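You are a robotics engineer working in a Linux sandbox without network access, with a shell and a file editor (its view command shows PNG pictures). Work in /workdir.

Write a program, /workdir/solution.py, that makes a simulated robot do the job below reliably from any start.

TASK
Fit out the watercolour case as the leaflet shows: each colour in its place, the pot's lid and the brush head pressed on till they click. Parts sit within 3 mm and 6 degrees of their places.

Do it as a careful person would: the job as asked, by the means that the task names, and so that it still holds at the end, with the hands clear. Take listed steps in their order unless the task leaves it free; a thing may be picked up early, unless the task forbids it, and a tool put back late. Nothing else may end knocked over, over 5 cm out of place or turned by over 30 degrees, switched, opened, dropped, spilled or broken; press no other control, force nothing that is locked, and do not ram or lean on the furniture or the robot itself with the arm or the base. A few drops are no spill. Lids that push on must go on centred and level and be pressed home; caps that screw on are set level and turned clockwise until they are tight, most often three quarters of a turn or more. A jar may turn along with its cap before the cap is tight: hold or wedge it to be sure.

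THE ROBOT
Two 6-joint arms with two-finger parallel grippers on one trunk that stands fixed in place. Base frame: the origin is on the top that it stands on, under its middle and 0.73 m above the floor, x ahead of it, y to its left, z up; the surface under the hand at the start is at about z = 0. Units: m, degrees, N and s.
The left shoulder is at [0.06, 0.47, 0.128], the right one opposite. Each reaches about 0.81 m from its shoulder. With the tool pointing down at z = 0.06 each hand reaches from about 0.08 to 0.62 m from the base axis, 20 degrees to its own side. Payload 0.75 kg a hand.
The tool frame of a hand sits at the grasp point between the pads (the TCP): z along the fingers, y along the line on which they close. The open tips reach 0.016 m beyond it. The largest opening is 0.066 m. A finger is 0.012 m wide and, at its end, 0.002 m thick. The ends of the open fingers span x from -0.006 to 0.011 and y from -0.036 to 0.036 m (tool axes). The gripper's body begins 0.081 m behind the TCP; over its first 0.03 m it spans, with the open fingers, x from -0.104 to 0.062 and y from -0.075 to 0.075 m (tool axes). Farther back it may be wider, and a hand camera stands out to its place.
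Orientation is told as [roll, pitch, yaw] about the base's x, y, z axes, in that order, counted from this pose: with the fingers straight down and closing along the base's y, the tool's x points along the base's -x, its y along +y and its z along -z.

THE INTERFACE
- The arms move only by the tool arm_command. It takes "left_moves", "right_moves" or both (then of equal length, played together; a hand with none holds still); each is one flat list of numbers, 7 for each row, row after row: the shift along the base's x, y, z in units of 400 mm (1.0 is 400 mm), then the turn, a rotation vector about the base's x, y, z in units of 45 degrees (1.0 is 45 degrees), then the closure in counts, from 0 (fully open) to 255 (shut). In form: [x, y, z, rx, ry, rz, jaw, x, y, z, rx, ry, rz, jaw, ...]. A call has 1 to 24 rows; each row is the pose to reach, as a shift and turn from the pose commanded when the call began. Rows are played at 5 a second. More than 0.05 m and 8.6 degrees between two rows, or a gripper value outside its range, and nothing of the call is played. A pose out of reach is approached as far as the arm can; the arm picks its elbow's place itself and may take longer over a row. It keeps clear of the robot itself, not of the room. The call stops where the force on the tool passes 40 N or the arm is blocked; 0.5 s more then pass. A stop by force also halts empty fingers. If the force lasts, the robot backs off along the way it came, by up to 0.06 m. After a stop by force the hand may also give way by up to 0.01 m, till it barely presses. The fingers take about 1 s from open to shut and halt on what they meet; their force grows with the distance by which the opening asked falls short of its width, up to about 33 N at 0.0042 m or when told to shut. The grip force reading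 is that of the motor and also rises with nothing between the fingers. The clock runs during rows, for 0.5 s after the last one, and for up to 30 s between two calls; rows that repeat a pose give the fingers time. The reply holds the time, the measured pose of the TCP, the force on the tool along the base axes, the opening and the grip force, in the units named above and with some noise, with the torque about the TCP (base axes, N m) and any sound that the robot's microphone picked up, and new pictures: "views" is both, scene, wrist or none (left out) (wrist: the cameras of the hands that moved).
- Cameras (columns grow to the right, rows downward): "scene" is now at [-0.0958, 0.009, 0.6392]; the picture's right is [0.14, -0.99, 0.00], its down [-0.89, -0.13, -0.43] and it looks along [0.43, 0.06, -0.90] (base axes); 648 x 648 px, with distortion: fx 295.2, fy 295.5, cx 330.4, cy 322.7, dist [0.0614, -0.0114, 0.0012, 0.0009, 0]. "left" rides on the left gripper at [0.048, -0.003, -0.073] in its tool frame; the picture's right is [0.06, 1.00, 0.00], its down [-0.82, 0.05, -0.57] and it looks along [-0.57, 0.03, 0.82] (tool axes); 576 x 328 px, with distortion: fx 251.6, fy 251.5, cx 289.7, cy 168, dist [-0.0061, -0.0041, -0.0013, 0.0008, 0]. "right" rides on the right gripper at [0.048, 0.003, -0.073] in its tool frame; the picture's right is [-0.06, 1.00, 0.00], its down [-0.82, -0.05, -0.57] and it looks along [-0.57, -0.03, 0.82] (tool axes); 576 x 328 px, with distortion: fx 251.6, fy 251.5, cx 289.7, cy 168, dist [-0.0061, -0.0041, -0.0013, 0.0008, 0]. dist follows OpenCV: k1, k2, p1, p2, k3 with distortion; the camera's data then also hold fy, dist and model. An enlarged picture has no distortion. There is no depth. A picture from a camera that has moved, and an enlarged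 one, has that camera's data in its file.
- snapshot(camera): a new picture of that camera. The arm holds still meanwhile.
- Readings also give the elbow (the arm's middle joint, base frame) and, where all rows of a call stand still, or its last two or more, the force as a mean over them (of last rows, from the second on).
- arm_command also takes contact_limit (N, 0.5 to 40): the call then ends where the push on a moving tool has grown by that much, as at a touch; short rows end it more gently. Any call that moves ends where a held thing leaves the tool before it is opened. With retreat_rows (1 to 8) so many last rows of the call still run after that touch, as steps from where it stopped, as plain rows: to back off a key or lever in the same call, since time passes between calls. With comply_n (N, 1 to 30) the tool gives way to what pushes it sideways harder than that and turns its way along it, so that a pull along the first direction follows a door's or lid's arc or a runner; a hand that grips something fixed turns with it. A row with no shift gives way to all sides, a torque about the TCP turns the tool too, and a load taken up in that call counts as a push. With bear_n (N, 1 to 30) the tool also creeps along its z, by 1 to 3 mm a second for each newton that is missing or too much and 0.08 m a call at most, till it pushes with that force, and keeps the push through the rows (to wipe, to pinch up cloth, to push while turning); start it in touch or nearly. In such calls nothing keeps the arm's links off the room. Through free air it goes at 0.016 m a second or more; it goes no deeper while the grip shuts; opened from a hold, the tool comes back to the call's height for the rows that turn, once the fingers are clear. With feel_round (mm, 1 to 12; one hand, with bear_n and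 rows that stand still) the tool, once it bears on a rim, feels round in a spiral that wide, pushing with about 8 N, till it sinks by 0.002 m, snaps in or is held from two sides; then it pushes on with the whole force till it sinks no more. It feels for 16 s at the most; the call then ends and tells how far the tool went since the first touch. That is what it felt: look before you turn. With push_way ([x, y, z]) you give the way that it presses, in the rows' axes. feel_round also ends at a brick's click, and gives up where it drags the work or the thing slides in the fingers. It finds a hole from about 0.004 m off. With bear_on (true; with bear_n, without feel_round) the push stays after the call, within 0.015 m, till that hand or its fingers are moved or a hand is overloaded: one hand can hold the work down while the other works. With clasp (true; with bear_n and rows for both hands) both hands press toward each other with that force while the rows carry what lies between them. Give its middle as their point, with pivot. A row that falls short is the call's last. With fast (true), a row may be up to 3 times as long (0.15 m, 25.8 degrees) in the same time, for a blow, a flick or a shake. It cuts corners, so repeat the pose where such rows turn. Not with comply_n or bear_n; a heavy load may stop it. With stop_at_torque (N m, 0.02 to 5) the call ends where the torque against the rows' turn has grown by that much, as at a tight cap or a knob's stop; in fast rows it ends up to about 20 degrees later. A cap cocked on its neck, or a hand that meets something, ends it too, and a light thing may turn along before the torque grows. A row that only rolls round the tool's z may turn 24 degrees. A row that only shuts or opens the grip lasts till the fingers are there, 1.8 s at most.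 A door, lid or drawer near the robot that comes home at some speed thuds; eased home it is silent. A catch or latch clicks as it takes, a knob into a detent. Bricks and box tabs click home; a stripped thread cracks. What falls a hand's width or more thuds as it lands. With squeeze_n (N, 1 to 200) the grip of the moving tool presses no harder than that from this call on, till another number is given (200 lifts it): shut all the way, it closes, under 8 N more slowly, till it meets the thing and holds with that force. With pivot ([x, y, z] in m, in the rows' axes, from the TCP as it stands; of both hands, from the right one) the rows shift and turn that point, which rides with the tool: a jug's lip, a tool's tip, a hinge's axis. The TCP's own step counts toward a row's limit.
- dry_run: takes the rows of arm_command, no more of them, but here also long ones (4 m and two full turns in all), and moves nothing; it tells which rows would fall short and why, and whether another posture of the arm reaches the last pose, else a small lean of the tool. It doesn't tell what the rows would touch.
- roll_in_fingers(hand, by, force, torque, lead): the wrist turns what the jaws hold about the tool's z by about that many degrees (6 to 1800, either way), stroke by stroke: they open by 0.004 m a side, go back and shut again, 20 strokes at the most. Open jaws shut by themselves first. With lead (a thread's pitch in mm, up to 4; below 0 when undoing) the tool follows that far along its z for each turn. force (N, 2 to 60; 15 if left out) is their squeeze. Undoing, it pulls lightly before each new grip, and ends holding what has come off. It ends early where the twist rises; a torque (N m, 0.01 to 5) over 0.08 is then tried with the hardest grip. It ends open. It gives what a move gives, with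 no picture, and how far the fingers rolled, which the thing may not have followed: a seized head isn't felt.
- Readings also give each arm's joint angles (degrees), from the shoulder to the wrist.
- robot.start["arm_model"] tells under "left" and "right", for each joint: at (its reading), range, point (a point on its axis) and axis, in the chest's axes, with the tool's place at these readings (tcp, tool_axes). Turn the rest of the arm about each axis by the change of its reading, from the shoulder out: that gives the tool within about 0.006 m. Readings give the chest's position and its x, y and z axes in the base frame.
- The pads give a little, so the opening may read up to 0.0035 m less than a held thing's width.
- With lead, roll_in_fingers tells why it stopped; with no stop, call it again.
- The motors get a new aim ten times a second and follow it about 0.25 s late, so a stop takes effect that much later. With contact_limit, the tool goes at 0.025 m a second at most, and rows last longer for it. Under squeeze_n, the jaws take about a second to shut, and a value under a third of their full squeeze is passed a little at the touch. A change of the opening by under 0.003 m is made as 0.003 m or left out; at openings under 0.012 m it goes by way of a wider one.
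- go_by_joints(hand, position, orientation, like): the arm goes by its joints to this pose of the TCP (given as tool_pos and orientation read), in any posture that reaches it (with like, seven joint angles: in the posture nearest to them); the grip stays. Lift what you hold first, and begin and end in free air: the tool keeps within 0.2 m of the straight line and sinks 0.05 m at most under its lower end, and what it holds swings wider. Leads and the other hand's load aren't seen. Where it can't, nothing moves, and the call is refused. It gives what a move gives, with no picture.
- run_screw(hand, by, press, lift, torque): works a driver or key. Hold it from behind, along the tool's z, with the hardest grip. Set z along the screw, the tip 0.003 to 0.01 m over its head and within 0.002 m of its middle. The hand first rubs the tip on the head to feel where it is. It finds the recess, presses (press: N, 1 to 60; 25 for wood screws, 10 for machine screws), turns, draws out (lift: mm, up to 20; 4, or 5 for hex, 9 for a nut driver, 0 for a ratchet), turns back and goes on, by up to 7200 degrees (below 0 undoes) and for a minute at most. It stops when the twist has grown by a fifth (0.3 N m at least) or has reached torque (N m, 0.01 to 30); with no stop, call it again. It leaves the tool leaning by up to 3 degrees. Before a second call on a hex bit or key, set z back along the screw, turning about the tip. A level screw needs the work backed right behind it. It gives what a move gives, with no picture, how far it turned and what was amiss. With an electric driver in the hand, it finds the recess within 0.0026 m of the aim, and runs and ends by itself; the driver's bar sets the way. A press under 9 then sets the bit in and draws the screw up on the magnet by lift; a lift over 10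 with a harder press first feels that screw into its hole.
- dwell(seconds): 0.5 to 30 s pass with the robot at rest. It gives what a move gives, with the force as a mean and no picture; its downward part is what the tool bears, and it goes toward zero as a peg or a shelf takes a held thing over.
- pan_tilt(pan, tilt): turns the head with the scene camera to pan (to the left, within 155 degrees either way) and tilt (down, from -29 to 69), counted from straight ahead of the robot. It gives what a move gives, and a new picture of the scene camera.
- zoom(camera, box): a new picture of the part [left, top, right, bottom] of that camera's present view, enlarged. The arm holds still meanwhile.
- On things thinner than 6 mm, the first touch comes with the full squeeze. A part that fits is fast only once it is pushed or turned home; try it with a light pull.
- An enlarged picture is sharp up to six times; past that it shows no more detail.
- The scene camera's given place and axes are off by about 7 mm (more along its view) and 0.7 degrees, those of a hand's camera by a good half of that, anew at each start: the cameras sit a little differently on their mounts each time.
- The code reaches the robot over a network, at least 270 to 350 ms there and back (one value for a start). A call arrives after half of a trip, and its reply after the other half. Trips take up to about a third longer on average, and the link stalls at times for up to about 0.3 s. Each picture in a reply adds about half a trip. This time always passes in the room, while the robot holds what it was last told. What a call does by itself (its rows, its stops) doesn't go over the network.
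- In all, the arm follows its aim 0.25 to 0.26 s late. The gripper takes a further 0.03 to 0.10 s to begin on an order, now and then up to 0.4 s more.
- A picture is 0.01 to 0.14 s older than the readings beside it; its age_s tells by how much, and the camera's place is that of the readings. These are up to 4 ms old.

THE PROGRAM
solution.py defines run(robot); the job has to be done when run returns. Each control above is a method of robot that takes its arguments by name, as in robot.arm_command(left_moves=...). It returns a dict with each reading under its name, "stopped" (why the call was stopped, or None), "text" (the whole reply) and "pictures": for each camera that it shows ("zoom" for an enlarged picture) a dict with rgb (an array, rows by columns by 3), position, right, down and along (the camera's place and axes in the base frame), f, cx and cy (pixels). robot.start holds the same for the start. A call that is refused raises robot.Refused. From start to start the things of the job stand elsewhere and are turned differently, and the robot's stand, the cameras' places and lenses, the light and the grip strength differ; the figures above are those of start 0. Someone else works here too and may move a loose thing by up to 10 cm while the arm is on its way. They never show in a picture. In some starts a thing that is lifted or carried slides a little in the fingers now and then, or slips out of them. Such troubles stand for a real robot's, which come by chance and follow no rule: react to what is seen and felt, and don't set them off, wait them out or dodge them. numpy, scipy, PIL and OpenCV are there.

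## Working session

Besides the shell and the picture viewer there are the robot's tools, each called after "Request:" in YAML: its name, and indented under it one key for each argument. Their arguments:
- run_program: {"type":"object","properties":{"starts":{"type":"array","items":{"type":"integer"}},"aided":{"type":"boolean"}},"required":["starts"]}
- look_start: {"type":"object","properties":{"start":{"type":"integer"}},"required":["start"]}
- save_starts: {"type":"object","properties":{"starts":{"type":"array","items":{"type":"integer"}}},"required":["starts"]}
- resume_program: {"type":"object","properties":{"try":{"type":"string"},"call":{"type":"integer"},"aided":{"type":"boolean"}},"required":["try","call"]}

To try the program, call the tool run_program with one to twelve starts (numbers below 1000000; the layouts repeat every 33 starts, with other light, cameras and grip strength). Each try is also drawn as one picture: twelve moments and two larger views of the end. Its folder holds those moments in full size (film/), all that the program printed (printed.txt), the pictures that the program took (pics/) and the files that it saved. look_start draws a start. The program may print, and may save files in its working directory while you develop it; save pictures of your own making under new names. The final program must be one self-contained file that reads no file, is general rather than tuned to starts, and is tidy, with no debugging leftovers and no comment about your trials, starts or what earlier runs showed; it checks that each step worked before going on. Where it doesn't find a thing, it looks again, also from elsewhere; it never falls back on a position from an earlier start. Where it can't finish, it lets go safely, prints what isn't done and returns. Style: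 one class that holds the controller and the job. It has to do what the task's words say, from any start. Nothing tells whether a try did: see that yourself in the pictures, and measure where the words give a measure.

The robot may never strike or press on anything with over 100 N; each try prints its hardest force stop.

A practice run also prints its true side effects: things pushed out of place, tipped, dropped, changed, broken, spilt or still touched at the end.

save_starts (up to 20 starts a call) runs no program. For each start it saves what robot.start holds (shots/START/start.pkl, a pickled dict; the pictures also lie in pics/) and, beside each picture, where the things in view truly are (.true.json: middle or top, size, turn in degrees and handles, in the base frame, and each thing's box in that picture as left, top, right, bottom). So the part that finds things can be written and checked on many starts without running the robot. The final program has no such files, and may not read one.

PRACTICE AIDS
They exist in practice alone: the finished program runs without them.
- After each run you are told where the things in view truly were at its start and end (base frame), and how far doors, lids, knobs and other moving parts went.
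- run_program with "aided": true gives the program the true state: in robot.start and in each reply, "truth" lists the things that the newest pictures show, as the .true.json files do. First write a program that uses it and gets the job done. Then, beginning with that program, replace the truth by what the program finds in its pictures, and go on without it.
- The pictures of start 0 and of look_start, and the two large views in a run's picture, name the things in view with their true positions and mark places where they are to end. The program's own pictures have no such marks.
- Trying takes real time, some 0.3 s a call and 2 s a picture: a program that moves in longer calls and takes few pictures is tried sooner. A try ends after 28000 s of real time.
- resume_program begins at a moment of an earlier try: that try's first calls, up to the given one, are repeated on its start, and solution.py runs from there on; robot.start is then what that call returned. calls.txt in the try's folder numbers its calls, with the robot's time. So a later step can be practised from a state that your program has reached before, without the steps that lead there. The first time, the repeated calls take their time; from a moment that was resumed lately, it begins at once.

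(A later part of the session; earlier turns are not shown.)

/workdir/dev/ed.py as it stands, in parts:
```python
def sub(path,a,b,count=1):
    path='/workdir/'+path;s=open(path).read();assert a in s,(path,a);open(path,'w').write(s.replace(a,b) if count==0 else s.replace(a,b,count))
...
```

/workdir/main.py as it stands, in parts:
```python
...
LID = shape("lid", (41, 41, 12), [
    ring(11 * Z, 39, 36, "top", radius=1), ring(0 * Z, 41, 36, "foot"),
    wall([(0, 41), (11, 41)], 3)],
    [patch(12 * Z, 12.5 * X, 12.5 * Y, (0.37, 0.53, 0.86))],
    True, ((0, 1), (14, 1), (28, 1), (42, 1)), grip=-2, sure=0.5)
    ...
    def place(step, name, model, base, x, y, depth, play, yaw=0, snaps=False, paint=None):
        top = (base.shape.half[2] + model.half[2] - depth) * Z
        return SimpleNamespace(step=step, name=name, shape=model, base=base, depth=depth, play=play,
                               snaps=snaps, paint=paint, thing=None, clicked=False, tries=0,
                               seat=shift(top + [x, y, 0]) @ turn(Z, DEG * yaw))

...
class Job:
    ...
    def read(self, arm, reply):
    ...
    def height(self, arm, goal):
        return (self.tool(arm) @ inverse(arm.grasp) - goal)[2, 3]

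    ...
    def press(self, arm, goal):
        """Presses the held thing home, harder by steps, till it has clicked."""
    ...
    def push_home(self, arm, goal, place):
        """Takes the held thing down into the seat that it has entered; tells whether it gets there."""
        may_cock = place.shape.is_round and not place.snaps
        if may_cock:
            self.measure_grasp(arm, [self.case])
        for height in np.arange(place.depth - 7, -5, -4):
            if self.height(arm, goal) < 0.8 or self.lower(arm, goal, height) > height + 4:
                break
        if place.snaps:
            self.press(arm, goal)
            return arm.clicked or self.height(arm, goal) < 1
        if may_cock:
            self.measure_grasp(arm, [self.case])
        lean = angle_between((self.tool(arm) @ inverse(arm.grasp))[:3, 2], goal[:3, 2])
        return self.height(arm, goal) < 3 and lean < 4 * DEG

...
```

```bash
cd /workdir; cat src/e_job.py src/h_calibrate.py
```

```text
class Job:
    """The robot's controller and the job."""

    def __init__(self, robot):
        self.robot, self.time = robot, 0
        self.troubles = RuntimeError, ValueError, IndexError, cv2.error, robot.Refused
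        self.arms = [self.make_arm(name) for name in ("left", "right")]
        self.lenses = dict(robot.start["pictures"])
        self.scene_pose = None
        self.casts = {}
        self.board = self.case = self.leaflet = None
        self.things, self.places, self.doubts, self.earlier = [], [], [], []
        self.in_vain, self.missed = [], []
        self.grasps = {model.name: grasps(model) for model in PARTS}
        self.random = np.random.default_rng(0)

    # ------------------------------------------------------------ moving

    def make_arm(self, name):
        start = self.robot.start
        arm = SimpleNamespace(name=name, jaw=0, bias=np.zeros(6), offsets=np.zeros(6), base=np.eye(4),
                              drift=np.eye(4), held=None, grasp=None, width=0,
                              parked=False, anchored=False, clicked=False,
                              links=arm_links(start["arm_model"][name], start["chest position"]))
        self.read(arm, start)
        arm.aim = arm.q
        arm.stated_mount = inverse(forward(arm.links, arm.q)) @ camera_pose(start["pictures"][name])
        arm.mount = inverse(TIPS) @ arm.stated_mount
        return arm

    def read(self, arm, reply):
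        rotation = Rotation.from_euler("xyz", reply[arm.name + "_orientation"], degrees=True)
        pose = rigid(rotation.as_matrix(), 1000 * np.array(reply[arm.name + "_tool_pos"])) @ DOWN
        arm.q = backward(arm.links, pose)
        arm.opening = 1000 * reply[arm.name + "_width"]
        self.time = reply["t"]
        arm.clicked |= any(sound in str(reply.get("heard")) for sound in ("snap", "click"))
        arm.force = np.array(reply.get(arm.name + "_mean force", reply[arm.name + "_contact_force"]))

    def tool(self, arm, q=None):
        """Where the tool truly is, by the calibration, when the joints read q."""
        bare = forward(arm.links, (arm.q if q is None else q) + arm.offsets)
        return arm.drift @ arm.base @ bare @ TIPS

    def joints(self, arm, tool):
        bare = inverse(arm.drift @ arm.base) @ tool @ inverse(TIPS)
        return backward(arm.links, bare) - arm.offsets

    def rows(self, arm, aims, jaw):
        start = forward(arm.links, arm.aim)
        units = np.repeat([400, 45 * DEG], 3)
        rows = [[*(gap(pose, start) / units), jaw] for pose in forward(arm.links, aims)]
        return {arm.name + "_moves": np.ravel(rows).tolist()}

    def play(self, arm, aims, **options):
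        """Plays these joint aims as rows, in as many calls as needed."""
        for first in range(0, len(aims), 24):
            part = aims[first:first + 24]
            reply = self.robot.arm_command(**self.rows(arm, part, arm.jaw), views="none", **options)
            self.read(arm, reply)
            arm.aim = part[-1]
            if reply["stopped"] or "out of reach" in reply["text"]:
                arm.aim, arm.anchored = arm.q + lead(arm.q, 0) + arm.bias, False
                raise RuntimeError(reply["stopped"] or "the %s hand can't get there" % arm.name)

    def move(self, arm, path, pace=40, free=True):
        """Moves through these joint angles at pace mm a row; in free air, it learns the aims' bias."""
        path, aims = np.vstack([arm.q, np.clip(path, *(POSTURE + [[-3 * DEG], [3 * DEG]]))]), [arm.aim]
        for start, goal in zip(path, path[1:]):
            heading = np.sign(goal - start) * (np.abs(goal - start) > 1e-6)
            for q, share, step in ((start, 0.7, 40), (goal, 1, pace)):
                aim = q + lead(q, share * heading) + arm.bias
                poses = forward(arm.links, np.linspace(aims[-1], aim, 9))
                steps = np.array([gap(a, b) for a, b in zip(poses, poses[1:])]).reshape(8, 2, 3)
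                count = int(8 * (np.linalg.norm(steps, axis=2) / [step, 8 * DEG]).max()) + 1
                aims += [*np.linspace(aims[-1], aim, count + 1)[1:]]
        self.play(arm, np.array([*aims[1:], aim]))
        if free and arm.anchored:
            arm.bias = arm.bias + 0.4 * np.clip(goal - arm.q, -DEG, DEG)
            arm.anchored = np.abs(arm.bias).max() < 1.5 * DEG
        elif free:
            arm.aim, arm.bias = arm.q + lead(arm.q, heading), np.zeros(6)
            arm.anchored = np.abs(goal - start).max() > 3 * DEG

    def slopes(self, arm, point):
        """How a frame that rides on the tool moves (6 rows) with each joint (6 columns)."""
        here = self.tool(arm) @ point
        nearby = self.tool(arm, arm.q + 1e-4 * np.eye(6)) @ point
        return np.array([gap(near, here) for near in nearby]).T / 1e-4

    def reach(self, arm, pose, tolerance=1.0, pace=12, tries=10, upright=0.7):
        """Moves the tool straight to a pose, till it, or the foot of what it holds, is there.

        An error along the arc of the shoulder counts by the share upright.
        """
        levers, foot = (20, 20, 20), np.eye(4)
        if arm.held:
            model = arm.held.shape
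            size, foot = model.half[:2].max(), inverse(arm.grasp) @ shift(-model.half[2] * Z)
            levers = max(size / 2, 8), max(size / 2, 8), 3 if model.is_round else 0.8 * size
        weights, left, stalls = np.diag([1, 1, upright, *levers]), np.inf, 0
        for _ in range(tries):
            start, slopes = self.tool(arm), self.slopes(arm, foot)
            weights[:2, 2] = -slopes[:2, 1] / slopes[2, 1]
            way, error = gap(pose, start), weights @ gap(pose @ foot, start @ foot)
            before, left = left, np.linalg.norm(error)
            if left < tolerance:
                break
            stalls += left > max(5, 0.75 * before)
            if stalls > 1:
                raise RuntimeError("the %s hand is held up" % arm.name)
            if left < 2.5:
                path = arm.q + thrifty_step(weights @ slopes, error)
            else:
                shares = np.linspace(0, 1, 2 + int(np.linalg.norm(way[:3]) / 40))[1:]
                path = self.joints(arm, np.array([nudged(start, share * way) for share in shares]))
            self.move(arm, path, pace)

    def swung(self, arm, q, rise):
        """Joint angles that raise the tool by the shoulder alone, which scatters least sideways."""
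        lever = np.linalg.norm((self.tool(arm, q)[:3, 3] - arm.links.shoulder)[:2])
        return q - np.eye(6)[1] * rise / lever

    def grip(self, arm, opening, **options):
        arm.jaw = float(np.clip(255 * (1 - opening / FULL_OPENING), 0, 255))
        self.play(arm, np.array([arm.aim] * 2), **options)

    def raised(self, arm, pose, height):
        """Joint angles for a tool pose lifted to a height, and kept within reach and off the base."""
        pose = shift(max(height - pose[2, 3], 0) * Z) @ pose
        inward = unit((arm.links.shoulder - pose[:3, 3]) * [1, 1, 0])
        q = self.joints(arm, shift(np.outer(sorted(range(-100, 200, 4), key=abs), inward)) @ pose)
        return q[np.argmax((q[:, 2] > POSTURE[0, 2] - 4 * DEG) & (room_to_base(arm.links, q) > BASE_ROOM))]

    def rise(self, arm, height):
        tool = self.tool(arm)
        self.move(arm, self.raised(arm, tool, tool[2, 3] + height), 8)

    def travel(self, arm, goal):
        """Takes the tool up, across and down to a pose, on the lowest way that is clear."""
        arm.drift, arm.parked = np.eye(4), False
        start, points = self.tool(arm), gripper_points(arm.opening)
        if arm.held:
            load = carry(inverse(arm.grasp), arm.held.shape.hull)
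            points = np.vstack([points, np.column_stack([load, np.zeros(len(load))])])
        obstacles, routes = self.obstacles(arm.held), []
        for height in min(start[2, 3], goal[2, 3]) + np.arange(0, 240, 12):
            first, last = self.raised(arm, start, height), self.raised(arm, goal, height)
            halfway = self.tool(arm, (first + last) / 2)
            inward = unit(([300, 0.6 * arm.links.shoulder[1], 0] - halfway[:3, 3]) * [1, 1, 0])
            for detour in (0, 120):
                route = [first, self.raised(arm, shift(detour * inward) @ halfway, height), last]
                way = np.linspace(route[:2], route[1:], 25).reshape(-1, 6)
                room = min(clearance(self.tool(arm, way), points, obstacles).min(),
                           room_to_base(arm.links, way).min() - 4, 16)
                routes.append((height + 0.3 * detour - 40 * room, route))
            if min(routes, key=lambda entry: entry[0])[0] < height - 40 * 16:
                break
        route = min(routes, key=lambda entry: entry[0])[1]
        path = [arm.q]
        for q in [*route, self.joints(arm, goal)]:
            if np.abs(q - path[-1]).max() > 0.05 * DEG:
                path.append(q)
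        self.move(arm, path[1:] or path, 30 if arm.held else 45)

    def park(self, arm):
        """Takes the arm out of the scene camera's view."""
        side = np.sign(arm.links.shoulder[1])
        pose = shift(arm.links.shoulder + [230, 110 * side, 130]) @ turn(Z, 25 * DEG * side) @ DOWN
        if self.case:
            self.travel(arm, self.tool(arm, backward(arm.links, pose)))
        else:
            self.move(arm, backward(arm.links, pose))
        arm.parked = True

    def make_room(self, worker):
        """Parks every arm but the one that is to work."""
        for arm in self.arms:
            if arm is not worker and not arm.parked:
                self.park(arm)

    # ------------------------------------------------------------ looking

    def zoom(self, camera, pose, points):
        """An enlarged picture from the camera, which stands at pose, that takes in these points."""
        lens = self.lenses[camera]
        size = np.array(lens["rgb"].shape[1::-1])
        local = carry(inverse(pose), points)
        local[:, 2] = np.maximum(local[:, 2], 0.5 * np.abs(local[:, :2]).max(1))
        matrix = np.array([[lens["f"], 0, lens["cx"]], [0, lens["f"], lens["cy"]], [0, 0, 1]])
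        pixels = cv2.projectPoints(local, np.zeros(3), np.zeros(3), matrix,
                                   np.array(lens.get("dist", np.zeros(5))))[0][:, 0]
        low, high = np.clip(pixels.min(0), 0, size), np.clip(pixels.max(0), 0, size)
        half = size / 2 * max(((high - low) / size).max(), 1 / 6)
        middle = np.clip((low + high) / 2, half, size - half)
        box = np.r_[middle - half, middle + half].round().astype(int).tolist()
        return self.robot.zoom(camera=camera, box=box)["pictures"]["zoom"]

    def scene_view(self, centre, half):
        corners = centre + grid((-1, 1), (-1, 1), (-1, 1)) * half
        return make_view(self.zoom("scene", self.scene_pose, corners), self.scene_pose)

    def hand_view(self, arm, points):
        picture = self.zoom(arm.name, self.tool(arm) @ arm.mount, points)
        arm.q = backward(arm.links, camera_pose(picture) @ inverse(arm.stated_mount))
        view = make_view(picture, self.tool(arm) @ arm.mount)
        sections = np.hstack([finger_corners(arm.opening, depth) for depth in (0, 70)])
        for finger in carry(self.tool(arm), sections):
            hull = cv2.convexHull(project(view, finger).round().astype(np.int32))
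            cv2.fillConvexPoly(view.free, hull, 0)
        view.free, view.shade = cv2.erode(view.free, np.ones((9, 9), np.uint8)), 0.45
        return view

    def find_case(self):
        """Finds the case and its board, and calibrates the scene camera on them."""
        middle, level = np.array([380, 60, 26.0]), leeway((50, 50, 0.01), (0.01, 0.01, 10))
        for pan, tilt in ((8, 58), (0, 62), (16, 54)):
            self.scene_pose = camera_pose(self.robot.pan_tilt(pan=pan, tilt=tilt)["pictures"]["scene"])
            view = self.scene_view(middle, (220, 330, 0))
            poses = shift(middle) @ turn(Z, DEG * np.arange(-30, 31, 2))
            scores, shifts = search(view, CASE.edges, poses, shift(middle), 200, 2.5, count=64)
            best = np.unravel_index(scores.argmax(), scores.shape)
            case = SimpleNamespace(shape=CASE, pose=shift(shifts[best[1:]]) @ poses[best[0]])
            view = self.scene_view(case.pose[:3, 3], (170, 420, 0))
            fit(view, [(case, level)], camera=leeway(10, 1), reaches=(5, 4, 3, 2))
            board = SimpleNamespace(shape=BOARD, pose=case.pose @ shift(-20 * Z))
            fit(view, [(case, level), (board, level)], camera=leeway(10, 1), reaches=(5, 4, 3, 2, 2))
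            self.scene_pose = view.pose
            view = self.scene_view(case.pose[:3, 3], (105, 145, 12))
            fit(view, [(case, level)], camera=leeway(1, 0.05), reaches=(5, 4, 3, 2))
            if case.match > 0.45:
                self.case, self.board, self.scene_pose = case, board, view.pose
                self.things, self.places = [board, case], places_in(case)
                self.balance(view, "scene")
                return self.find_leaflet()
        raise RuntimeError("the case is not to be seen")

    def find_leaflet(self):
        """Finds where along the back of the board the leaflet stands."""
        face = self.case.pose @ shift((195, 0, -26)) @ turn(Y, -60 * DEG) @ shift(LEAFLET.half[0] * X)
        pose = face @ shift(-LEAFLET.half[2] * Z)
        view = self.scene_view(face[:3, 3], (80, 400, 130))
        scores, shifts = search(view, LEAFLET.edges, pose[None], face, 180, 2.5, count=64)
        level = np.abs(shifts @ face[:3, 0]) < 15
        best = shifts[level][scores[0, level].argmax()]
        self.leaflet = SimpleNamespace(shape=LEAFLET, pose=shift(best) @ pose)

    def follow_case(self):
        """Measures the case anew, as it can slide in its cleats, and moves its contents along."""
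        view, before = self.scene_view(self.case.pose[:3, 3], (115, 155, 12)), self.case.pose
        starts = [before, *matches(view, self.case, 15, grid([0], [0], range(-3, 4)), others=self.things)]
        starts = [shift((before - start)[2, 3] * Z) @ start for start in starts]
        fit_best(view, self.case, starts, [(self.case, leeway((5, 5, 0.01), (0.01, 0.01, 2)))], self.things)
        if self.case.match < 0.35:
            self.case.pose = before
        for place in self.places:
            if place.thing:
                place.thing.pose = self.case.pose @ inverse(before) @ place.thing.pose

    # ------------------------------------------------------------ calibrating

    def viewpoints(self, arm, target, distance):
        """Tool poses from which the hand camera looks down on a point, the easiest first."""
        tools = all_pairs(turn(Z, DEG * np.arange(0, 360, 20)) @ DOWN, turn(Y, DEG * np.arange(-30, 31, 15)))
        in_view = carry(tools @ arm.mount, distance * unit(np.array([[0, -0.3, 1.0]])))[:, 0]
        tools = shift(target - in_view) @ tools
        cost = self.strain(arm, tools)
        cost[clearance(tools, gripper_points(FULL_OPENING), self.obstacles()) < 25] = np.inf
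        return tools[[i for i in np.argsort(cost) if np.isfinite(cost[i])]]

    def calibrate_mount(self, arm):
        """Finds how the hand camera sits relative to the fingertips."""
        corners = grid([0], (-45, 45), (30, -25))
        view = self.hand_view(arm, carry(self.tool(arm), corners))
        view.pose, view.free[:] = arm.mount, 1
        fingers = SimpleNamespace(shape=finger_shape(arm.opening), pose=np.eye(4))
        fingers.pose = matches(view, fingers, 9, depths=np.arange(-12, 13, 2))[0]
        fit(view, [(fingers, leeway(4, 0.3))], reaches=(6, 5, 4, 3, 2, 2))
        arm.mount = inverse(fingers.pose) @ arm.mount
        return fingers.match

    def calibrate(self, arm):
        """Fits the arm's joint offsets and base to sightings of the case from unlike postures."""
        targets = carry(self.case.pose, grid((-50, 50), (-70, 70), [11]))
        tools = np.vstack([self.viewpoints(arm, target, distance)[:14]
                           for target in targets for distance in (215, 260)])
        postures, sightings = self.joints(arm, tools) * [3, 2, 2, 1, 1, 0.7], []
        novelty = -self.strain(arm, tools)

        def misfits(x):
            shoulder = shift(arm.links.shoulder)
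            arm.offsets, arm.base = x[:6], nudged(shoulder, x[6:]) @ inverse(shoulder)
            errors = [gap(self.tool(arm, q), tool) * np.repeat([1, 200], 3) for q, tool in sightings]
            return np.r_[np.ravel(errors), x / np.repeat([3 * DEG, 12, 1.2 * DEG], (6, 3, 3))]

        x = np.zeros(12)
            chosen = novelty.argmax()
            distances = np.linalg.norm(postures - postures[chosen], axis=1)
            novelty = np.minimum(novelty, distances) if tried else distances
            try:
                self.travel(arm, tools[chosen])
            except self.troubles as trouble:
                self.note(trouble)
            if not tried:
                self.calibrate_mount(arm)
            view = self.hand_view(arm, carry(self.case.pose, CASE.hull))
            seen = SimpleNamespace(shape=CASE, pose=self.case.pose)
            rough = len(sightings) < 3
            doubt = 1 if rough else 0.35
            seen.pose = matches(view, seen, 45 * doubt, doubt * grid(*[(-3, 0, 3)] * 2, range(-8, 9, 2)),
                                doubt * np.arange(-14, 15, 7))[0]
            fit(view, [(seen, leeway(15, 5))], reaches=(8, 6, 5, 4, 3, 2, 2))
            if seen.match > 0.45:
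                view.pose = self.case.pose @ inverse(seen.pose) @ view.pose
                self.balance(view, arm.name)
                sightings.append((arm.q, view.pose @ inverse(arm.mount)))
                x = least_squares(misfits, x, loss="soft_l1", x_scale="jac").x
                misfits(x)
            if len(sightings) == 7:
                return
        raise RuntimeError("the %s hand's camera doesn't show the case" % arm.name)
```

```bash
cd /workdir; grep -n "LID\|HEAD" src/*.py | head -30; cat dev/ed.py
```

```text
src/b_shapes.py:181:LID = shape("lid", (41, 41, 12), [
src/b_shapes.py:192:HEAD = shape("head", (12, 12, 57.6), [
src/b_shapes.py:202:PARTS = STAND, HEAD, HANDLE, POT, LID, DISH, BLOCK, CARRIER, PAN
src/b_shapes.py:224:    lid = place(7, "lid", LID, pot, 0, 0, 8.4, 0.6, snaps=True)
src/b_shapes.py:226:    head = place(9, "brush head", HEAD, handle, 0, 0, 11, 0.4, snaps=True)
def sub(path,a,b,count=1):
    path='/workdir/'+path;s=open(path).read();assert a in s,(path,a);open(path,'w').write(s.replace(a,b) if count==0 else s.replace(a,b,count))
def between(path,a,b,new):
    path='/workdir/'+path;s=open(path).read();i=s.index(a);j=s.index(b,i) if b else len(s);open(path,'w').write(s[:i]+new+s[j:])
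```

```bash
cd /workdir; cat src/b_shapes.py
```

```text
# ---------------------------------------------------------------- edge models
# A row of an edge table: point, direction, the normals of the two faces that meet there, radius
# of rounding, side and slope (for the outline of a round wall), weight, and polarity (1 where
# the inside of a loop is known to be darker).

def edge_rows(points, direction, faces, radius=0, side=0, slope=0, weight=1, polarity=0):
    vectors = [np.broadcast_to(v, points.shape) for v in (points, direction, *faces)]
    numbers = [np.broadcast_to(n, len(points)) for n in (radius, side, slope, weight, polarity)]
    return np.column_stack(vectors + numbers).astype(float)


def meeting_faces(kind, out):
    return {"flat": (Z, Z), "top": (Z, out), "shoulder": (unit(Z + 4 * out), out), "foot": (-Z, out),
            "floor": (-out, -out)}[kind]


def line(a, b, count, faces=(Z, Z), **traits):
    a, b = np.array(a, float), np.array(b, float)
    along = (np.arange(count) + 0.9) / (count + 0.8)
    return edge_rows(a + along[:, None] * (b - a), unit(b - a), faces, **traits)


def frame(centre, size, counts, kind="flat", **traits):
    """A level rectangle, run through anticlockwise."""
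    corners = centre + np.array([[-1, -1, 0], [1, -1, 0], [1, 1, 0], [-1, 1, 0]]) * [*size, 0] / 2
    return np.vstack([line(corners[i], corners[(i + 1) % 4], counts[i % 2],
                           meeting_faces(kind, out), **traits)
                      for i, out in enumerate((-Y, X, Y, -X))])


def ring(centre, diameter, count, kind="flat", **traits):
    out = turn(Z, (np.arange(count) + 0.5) * 2 * np.pi / count)[:, :3, 0]
    return edge_rows(centre + out * diameter / 2, np.cross(Z, out), meeting_faces(kind, out),
                     **traits)


def cuboid(size, counts, radius=0, foot=0):
    """The edges of a box, rounded by radius; at the foot, shade hides that much more of it."""
    x, y, z = np.array(size) - 2 * radius
    uprights = [line((a * x / 2, b * y / 2, radius), (a * x / 2, b * y / 2, radius + z), counts[2],
                     (a * X, b * Y), radius=radius) for a in (1, -1) for b in (1, -1)]
    return np.vstack([frame((radius + z) * Z, (x, y), counts, "top", radius=radius),
                      frame((radius + foot) * Z, (x, y), counts, "foot", radius=radius), *uprights])


def wall(profile, count):
    """Both outlines of a round wall with this profile of (height, diameter) pairs."""
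    rows, along = [], (np.arange(count) + 0.7) / (count + 0.4)
    for (z0, d0), (z1, d1) in zip(profile, profile[1:]):
        rows += [edge_rows(np.outer(z0 + along * (z1 - z0), Z), Z, (Z, Z), side=side,
                           radius=(d0 + along * (d1 - d0)) / 2, slope=(d1 - d0) / (z1 - z0) / 2)
                 for side in (1, -1)]
    return np.vstack(rows)


def pocket(centre, size, depth, counts):
    """Rim and floor of a rectangular hollow or, if size is one number, of a round one."""
    loop = ring if np.isscalar(size) else frame
    return np.vstack([loop(np.array(centre, float), size, counts),
                      loop(centre - depth * Z, size, counts, "floor", weight=0.7)])


def outline(edges, eye):
    """Points, directions and weights (0 if unseen) of the edges for eyes in the model's frame."""
    point, direction, face_a, face_b = (edges[:, i:i + 3] for i in (0, 3, 6, 9))
    radius, side, slope, weight = edges[:, 12:16].T
    sight = eye[..., None, :] - point
    ray = unit(sight)
    facing_a, facing_b = (ray * face_a).sum(-1), (ray * face_b).sum(-1)
    crease = np.minimum(facing_a, facing_b) > 0
    middle, grazing = unit(face_a + face_b), unit(np.cross(direction, ray))
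    grazing *= np.sign((grazing * middle).sum(-1))[..., None]
    out = np.where(crease[..., None], middle, grazing)
    slant = np.where(crease, np.minimum(1, 3 * np.minimum(facing_a, facing_b)), 1)
    seen = (weight * slant * np.linalg.norm(np.cross(direction, ray), axis=-1)
            * (np.maximum(facing_a, facing_b) > 0) * np.where(crease & (radius > 0), 0.2, 1))
    direction = np.broadcast_to(direction, out.shape).copy()
    k = side != 0
    if k.any():
        level = sight[..., k, :] * [1, 1, 0]
        cos = (slope[k] * sight[..., k, 2] + radius[k]) / (np.linalg.norm(level, axis=-1) + 1e-9)
        cos = np.clip(cos, -1, 1)[..., None]
        out[..., k, :] = unit(level) * cos + np.cross(Z, unit(level)) * side[k, None] * np.sqrt(1 - cos ** 2)
        direction[..., k, :] = Z + slope[k, None] * out[..., k, :]
        seen[..., k] = weight[k] * (np.abs(cos[..., 0]) < 0.9)
    return point + radius[:, None] * out, direction, seen


def patch(centre, u, v, colour):
    """A row of a skin table: a face's middle, its half sides, and its colour (white is 1)."""
    return np.r_[centre, u, v, np.broadcast_to(colour, 3)]


def box_skin(size, inset, colour, top_colour):
    half, rows = np.array(size) / 2, []
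    for i, sign in grid(range(3), (1, -1)).astype(int):
        u, v = (np.eye(3)[(i + k) % 3] * (half - inset) for k in (1, 2))
        rows.append(patch(half[2] * Z + sign * np.eye(3)[i] * half, u, sign * v,
                          top_colour if i == 2 and sign > 0 else colour))
    return rows


def round_skin(low, high, diameter, colour, taper=0):
    return [patch((low + high) / 2 * Z + out * diameter / 2, np.cross(Z, out) * diameter / 16,
                  (high - low) / 2 * (Z - taper * out), colour)
            for out in turn(Z, np.arange(12) * np.pi / 6)[:, :3, 0]]


def shape(name, size, edges, skin=np.zeros((0, 12)), is_round=False, leans=((0, 1),), grip=0,
          sure=0.6, squeeze=200):
    """A model whose origin is the middle of its bounding box; its tables start from its foot.

    leans lists the ways it is looked for: (degrees off upright, number of directions). It is
    gripped on its axis, grip above its middle, and counts as found from a score of sure on.
    """
    edges, skin, half = np.vstack(edges), np.array(skin, float), np.array(size) / 2
    edges[:, 2] -= half[2]
    skin[:, 2] -= half[2]
    hull = grid(*[np.linspace(-1, 1, 3 + int(h / 4)) for h in half])
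    hull = hull[np.abs(hull).max(1) == 1]
    if is_round:
        hull[:, :2] = unit(hull[:, :2]) * np.abs(hull[:, :2]).max(1, keepdims=True)
    return SimpleNamespace(name=name, half=half, edges=edges, skin=skin, hull=hull * half,
                           is_round=is_round, leans=leans, grip=grip, sure=sure, squeeze=squeeze)


def attitudes(model, cell):
    """Turned poses to look for a model in, so close together that one fits within about a cell."""
    steps = int(np.pi * np.linalg.norm(model.half[:2 + model.is_round]) / cell / 1.9) + 1
    poses = []
    for degrees, count in model.leans:
        leaning = turn(turn(Z, np.arange(count) * np.pi / count)[:, :3, 0], DEG * degrees)
        yaws = 2 * steps if 0 < degrees < 180 else 1 if model.is_round else steps
        poses.append(all_pairs(turn(Z, np.arange(yaws) * np.pi / steps), leaning))
    return np.concatenate(poses)


PAINTS = {"yellow": (0.95, 0.80, 0.12), "orange": (0.94, 0.45, 0.14), "red": (0.81, 0.21, 0.19),
          "pink": (0.92, 0.46, 0.65), "purple": (0.41, 0.24, 0.59), "blue": (0.17, 0.29, 0.70),
          "teal": (0.14, 0.60, 0.60), "green": (0.23, 0.55, 0.20), "beige": (0.85, 0.71, 0.52),
          "brown": (0.41, 0.25, 0.17), "grey": (0.55, 0.57, 0.60), "black": (0.18, 0.19, 0.19)}
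ANY_PAINT, WOOD, SLATE, BRASS = -1, (0.55, 0.39, 0.295), (0.41, 0.47, 0.49), (0.75, 0.56, 0.12)
CELL_PITCH, CELL_DEPTH = 26.0, 4.5

BOARD = shape("board", (320, 820, 12), [frame(12 * Z, (320, 820), (10, 24))])
LEAFLET = shape("leaflet", (305, 424, 100), [
    frame(100 * Z, (305, 424), (14, 20)), frame((-100.7, -128.7, 100), (69, 100), (12, 16))])
CASE = shape("case", (189.8, 271.5, 22), [
    cuboid((189.8, 271.5, 22), (20, 28, 1)),
    pocket((60.8, 38.2, 22), (40, 168.6), 4.2, (6, 22)),
    pocket((0.7, 38.2, 22), (40, 168.6), 4.2, (6, 22)),
    pocket((-57.7, 88.5, 22), 51.6, 6.2, 28),
    pocket((-57.8, 12.1, 22), (34.2, 52.3), 7, (6, 9)),
    pocket((52.7, -92.5, 22), 43.1, 11.5, 28),
    ring((-42.6, -92.6, 22), 12.6, 14),
    frame((-77.6, -85.6, 22), (14.3, 50.5), (3, 8))])
PAN = shape("pan", (20, 31, 14), [
    cuboid((20, 31, 13.4), (6, 9, 4), radius=1.2, foot=0.4),
    frame(13.8 * Z, (17.8, 28.7), (6, 9), polarity=1)],
    box_skin((20, 31, 14), 2.4, 1.08, ANY_PAINT),
    leans=((0, 1), (16, 4), (32, 6), (48, 6), (68, 4), (90, 2), (120, 2), (180, 1)), grip=0.5)
CARRIER = shape("carrier", (166, 38, 12), [
    cuboid((166, 38, 12), (28, 8, 2)),
    *[pocket(((i - 2.5) * CELL_PITCH, 0, 12), (21.6, 32.8), CELL_DEPTH, (3, 4)) for i in range(6)]],
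    leans=((0, 1), (4.5, 2), (9, 4), (14, 4), (22, 1)), grip=0.5)
DISH = shape("dish", (50, 50, 18), [
    ring(18 * Z, 50.3, 32, "top"), pocket((0, 0, 18), 44.1, 14, 32), ring(0 * Z, 50, 32, "foot"),
    wall([(0, 50), (18, 50)], 3)],
    [patch(4 * Z, 8 * X, 8 * Y, 0.95), *round_skin(3, 15, 50, 1)],
    True, ((0, 1), (12, 1), (24, 1), (36, 1)))
BLOCK = shape("block", (50, 32, 22), [cuboid((50, 32, 22), (12, 8, 5), radius=3.1)],
              box_skin((50, 32, 22), 4, (0.6, 0.8, 0.92), (0.5, 0.75, 0.92)),
              leans=((0, 1), (14, 4), (28, 6), (42, 4), (90, 2)), grip=3, sure=0.48, squeeze=4)
POT = shape("pot", (42, 42, 47.5), [
    ring(47.5 * Z, 35, 28, "top"), ring(47.5 * Z, 31, 28, polarity=1),
    ring(35 * Z, 34, 28, "shoulder", radius=4), ring(2 * Z, 38, 28, "foot", radius=2),
    wall([(3, 42), (33, 42)], 8)],
    [*round_skin(5, 30, 42, 1), *round_skin(37, 39.5, 38.5, 1, taper=0.8)],
    True, ((0, 1), (10, 1), (20, 1), (30, 1), (40, 1), (75, 1), (90, 1), (105, 1)))
LID = shape("lid", (41, 41, 12), [
    ring(11 * Z, 39, 36, "top", radius=1), ring(0 * Z, 41, 36, "foot"),
    wall([(0, 41), (11, 41)], 3)],
    [patch(12 * Z, 12.5 * X, 12.5 * Y, (0.37, 0.53, 0.86))],
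    True, ((0, 1), (14, 1), (28, 1), (42, 1)), grip=-2, sure=0.5)
HANDLE = shape("handle", (12, 12, 81), [
    wall([(0, 12), (70, 12)], 16), ring(70 * Z, 12, 14, "top"), ring(0 * Z, 12, 12, "foot"),
    wall([(71, 6), (80, 6)], 3), ring(81 * Z, 3.8, 6, "top")],
    [face for piece in ((1, 17, 11), (19, 50, 11), (54, 69, 11), (71, 80, 5))
     for face in round_skin(*piece, BRASS)],
    True, ((0, 1), (5, 1), (72, 1), (90, 1), (108, 1)), grip=3, sure=0.45)
HEAD = shape("head", (12, 12, 57.6), [
    wall([(0, 12), (17.6, 12), (32.7, 7.7)], 5), ring(0 * Z, 12, 24, "foot"),
    ring(32.5 * Z, 7.8, 12, "foot"),
    wall([(32.7, 7.7), (38.7, 8.4), (44.7, 7), (50.7, 4.4), (57.6, 0.6)], 2)],
    [*round_skin(3, 24, 10, 0.2), *round_skin(36, 48, 6, (0.66, 0.47, 0.35))],
    True, ((0, 1), (90, 1)), grip=-21)
STAND = shape("stand", (40, 40, 15.5), [cuboid((40, 40, 15.5), (8, 8, 2)), ring(15.5 * Z, 14, 12)],
              [patch(15.5 * Z + 14 * out, 3 * out, 17 * np.cross(Z, out), (0.88, 0.75, 0.55))
               for out in (X, Y, -X, -Y)], sure=0.42)

PARTS = STAND, HEAD, HANDLE, POT, LID, DISH, BLOCK, CARRIER, PAN


def places_in(case):
    """The places, each with its step in the leaflet.

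    A part sinks by depth into the seat on its base, where it has some play.
    """
    def place(step, name, model, base, x, y, depth, play, yaw=0, snaps=False, paint=None):
        top = (base.shape.half[2] + model.half[2] - depth) * Z
        return SimpleNamespace(step=step, name=name, shape=model, base=base, depth=depth, play=play,
                               snaps=snaps, paint=paint, thing=None, clicked=False, tries=0,
                               seat=shift(top + [x, y, 0]) @ turn(Z, DEG * yaw))

    root = SimpleNamespace(shape=CASE, thing=case)
    carriers = [place(2, row + " carrier", CARRIER, root, x, 38.2, 4.2, 1.1, 90)
                for row, x in (("far", 60.8), ("near", 0.7))]
    pans = [place(3 + i // 6, name + " pan", PAN, carriers[i // 6], (2.5 - i % 6) * CELL_PITCH, 0,
                  CELL_DEPTH, 0.8, paint=i) for i, name in enumerate(PAINTS)]
    dish = place(5, "dish", DISH, root, -57.7, 88.5, 6.2, 0.8)
    block = place(5, "block", BLOCK, root, -57.8, 12.1, 6.5, 1.1, 90)
    pot = place(6, "pot", POT, root, 52.7, -92.5, 11.5, 0.55)
    lid = place(7, "lid", LID, pot, 0, 0, 8.4, 0.6, snaps=True)
    handle = place(8, "brush handle", HANDLE, root, -42.6, -92.6, 16.4, 0.3)
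    head = place(9, "brush head", HEAD, handle, 0, 0, 11, 0.4, snaps=True)
    return [*carriers, *pans, dish, block, pot, lid, handle, head]
```

```bash
cd /workdir; PYTHONPATH=dev python3 - <<'P'
from ed import *
sub('src/i_handle.py','''        if place.snaps:
            self.press(arm, goal)
''','''        if place.shape is LID and self.height(arm, goal) > place.depth - 4:
            return False
        if place.snaps:
            self.press(arm, goal)
''')
P
./build.sh; awk 'length>110' main.py | wc -l; python3 -m pyflakes main.py 2>&1 | head; python3 - <<'P'
import ast,re,collections
s=open('/workdir/main.py').read()
t=ast.parse(s)
names=[n.name for n in ast.walk(t) if isinstance(n,(ast.FunctionDef,ast.ClassDef))]
for n in t.body:
    if isinstance(n,ast.Assign):
        for x in ast.walk(n.targets[0]):
            if isinstance(x,ast.Name):names.append(x.id)
    if isinstance(n,(ast.Import,ast.ImportFrom)):
        names+=[(a.asname or a.name) for a in n.names]
for n in names:
    if len(re.findall(r'\b'+n+r'\b',s))<2:print('unused',n)
print([n.name for n in t.body if isinstance(n,ast.ClassDef)])
P
grep -niE "\b(trial|start [0-9]|run [0-9]|debug|truth|earlier run)" main.py; grep -n "print(" main.py; cat src/a_geom.py
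```

```text
0
python3.13: No module named pyflakes
unused __init__
['Job']
1948:        print("Trying again:", trouble)
1977:                    return print("The case is fitted out.")
1979:            print("Giving up:", trouble)
1981:        print("Not done:", ", ".join(place.name for place in self.places if not place.thing) or "anything")
"""Fits out the watercolour case with two arms, a scene camera and two hand cameras.

Every part has an edge model that is searched for and fitted in enlarged pictures. Cameras and
arms are calibrated on the case. A part is measured just before it is gripped, again in the hand
together with its place, and once more after it is let go. Lengths are in mm, angles in radians.
"""
from types import SimpleNamespace

import cv2
import numpy as np
from numpy.lib.stride_tricks import sliding_window_view
from scipy.optimize import least_squares, linear_sum_assignment
from scipy.spatial.transform import Rotation

DEG = np.pi / 180
X, Y, Z = np.eye(3)


# ---------------------------------------------------------------- rigid motions

def unit(v):
    return v / (np.linalg.norm(v, axis=-1, keepdims=True) + 1e-12)


def rigid(rotation=np.eye(3), place=np.zeros(3)):
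    """Poses (4 x 4) from rotation matrices and places; leading axes broadcast."""
    lead = np.broadcast_shapes(np.shape(rotation)[:-2], np.shape(place)[:-1])
    pose = np.zeros(lead + (4, 4))
    pose[..., :3, :3], pose[..., :3, 3], pose[..., 3, 3] = rotation, place, 1
    return pose


def shift(place):
    return rigid(place=place)


def turn(axis, angle=1.0):
    """Poses turned by the rotation vectors axis * angle."""
    vector = np.asarray(axis, float) * np.asarray(angle, float)[..., None]
    matrices = Rotation.from_rotvec(vector.reshape(-1, 3)).as_matrix()
    return rigid(matrices.reshape(vector.shape + (3,)))


def inverse(pose):
    back = np.swapaxes(pose[..., :3, :3], -1, -2)
    return rigid(back, -(back @ pose[..., :3, 3:])[..., 0])


def spin(pose, vectors):
    return vectors @ np.swapaxes(pose[..., :3, :3], -1, -2)


def carry(pose, points):
    return spin(pose, points) + pose[..., None, :3, 3]


def nudged(pose, step):
    """The pose shifted by step[:3] and turned about its own origin by step[3:], in outer axes."""
    return rigid(turn(step[3:])[:3, :3] @ pose[:3, :3], pose[:3, 3] + step[:3])


def gap(pose, base):
    """The step that nudges base into pose."""
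    rotation = Rotation.from_matrix(pose[:3, :3] @ base[:3, :3].T)
    return np.r_[pose[:3, 3] - base[:3, 3], rotation.as_rotvec()]


def apart(pose, other):
    return np.linalg.norm((pose - other)[:3, 3])


def angle_between(a, b):
    return np.arccos(np.clip((unit(a) * unit(b)).sum(-1), -1, 1))


def lies_flat(pose):
    """Whether one of the pose's axes is upright."""
    return np.abs(pose[..., 2, :3]).max(-1) > np.cos(2 * DEG)


def levelled(pose, axis=None):
    """The pose turned the shortest way till one of its axes, by default the nearest, is upright."""
    if axis is None:
        nearest = np.abs(pose[2, :3]).argmax()
        axis = np.eye(3)[nearest] * np.sign(pose[2, nearest])
    up = spin(pose, axis)
    return nudged(pose, np.r_[0, 0, 0, unit(np.cross(up, Z) + 1e-9 * X) * angle_between(up, Z)])


def all_pairs(first, second):
    """Every pose of first followed by every pose of second."""
    return (first.reshape(-1, 1, 4, 4) @ second.reshape(1, -1, 4, 4)).reshape(-1, 4, 4)


def grid(*axes):
    return np.stack(np.meshgrid(*axes, indexing="ij"), -1).reshape(-1, len(axes)).astype(float)


# ---------------------------------------------------------------- arm kinematics

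def arm_links(model, chest):
    """Link sizes from the robot's arm model, for joints that turn about z, y, y, z, y, z."""
    shoulder, elbow, wrist = 1000 * np.array(model["point"])[[1, 3, 5]]
    upper, fore, hand = elbow - shoulder, wrist - elbow, 1000 * np.array(model["tcp"]) - wrist
    lean = np.arcsin(unit(upper) @ np.cross(model["axis"][1], Z)) - DEG * model["at"][1]
    return SimpleNamespace(shoulder=1000 * np.array(chest) + shoulder, upper=np.linalg.norm(upper),
                           upper_lean=lean, fore=np.linalg.norm(fore), hand=np.linalg.norm(hand))


def forward(links, q):
    """Tool poses for joint angles q (..., 6)."""
    q = np.moveaxis(np.asarray(q, float), -1, 0)
    waist = turn(Z, q[0])
    upper, fore = waist @ turn(Y, q[1] + links.upper_lean), waist @ turn(Y, q[1] + q[2])
    tool = fore @ turn(Z, q[3]) @ turn(Y, q[4]) @ turn(Z, q[5])
    tool[..., :3, 3] = (links.shoulder + links.upper * upper[..., :3, 2]
                        + links.fore * fore[..., :3, 2] + links.hand * tool[..., :3, 2])
    return tool


def backward(links, tool):
    """Joint angles with the elbow up and the wrist bent down; out of reach the arm is straight."""
    x, y, z = np.moveaxis(tool[..., :3, 3] - links.hand * tool[..., :3, 2] - links.shoulder, -1, 0)
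    waist, out = np.arctan2(y, x), np.hypot(x, y)
    span, slope = np.hypot(out, z), np.arctan2(out, z)
    a, b = links.upper, links.fore
    upper = slope - np.arccos(np.clip((a * a + span ** 2 - b * b) / (2 * a * span), -1, 1))
    fore = slope + np.arccos(np.clip((b * b + span ** 2 - a * a) / (2 * b * span), -1, 1))
    w = turn(Y, -fore) @ turn(Z, -waist) @ tool
    shoulder = upper - links.upper_lean
    return np.stack([waist, shoulder, fore - shoulder, np.arctan2(w[..., 1, 2], w[..., 0, 2]),
                     np.arccos(np.clip(w[..., 2, 2], -1, 1)),
                     np.arctan2(w[..., 2, 1], -w[..., 2, 0])], -1)


def lead(q, heading):
    """How far the aims must lie ahead of the soft joints: for weight, and for friction."""
    upper, fore = np.sin(q[1]), np.sin(q[1] + q[2])
    sag = np.array([0, 1.05 * upper + 0.78 * fore, 0.6 * fore, 0, 0, 0])
    friction = np.array([0.27, 0.27 + 0.36 * abs(sag[1]), 0.42, 0.11, 0.11, 0.33])
    return DEG * (friction * heading - sag)


def thrifty_step(slopes, error):
    """A joint step against a weighted error; as every move scatters, it moves few joints."""
    slopes[:3, 5] = 0
    choices = slopes * grid(*[(0, 1)] * 6)[1:, None]
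    steps = np.linalg.pinv(choices, 1e-9) @ error
    scatter = choices * DEG * np.array([0.09, 0.12, 0.16, 0.08, 0.1, 0.12])
    return steps[np.argmin(((steps @ slopes.T - error) ** 2).sum(1) + (scatter ** 2).sum((1, 2)))]
```

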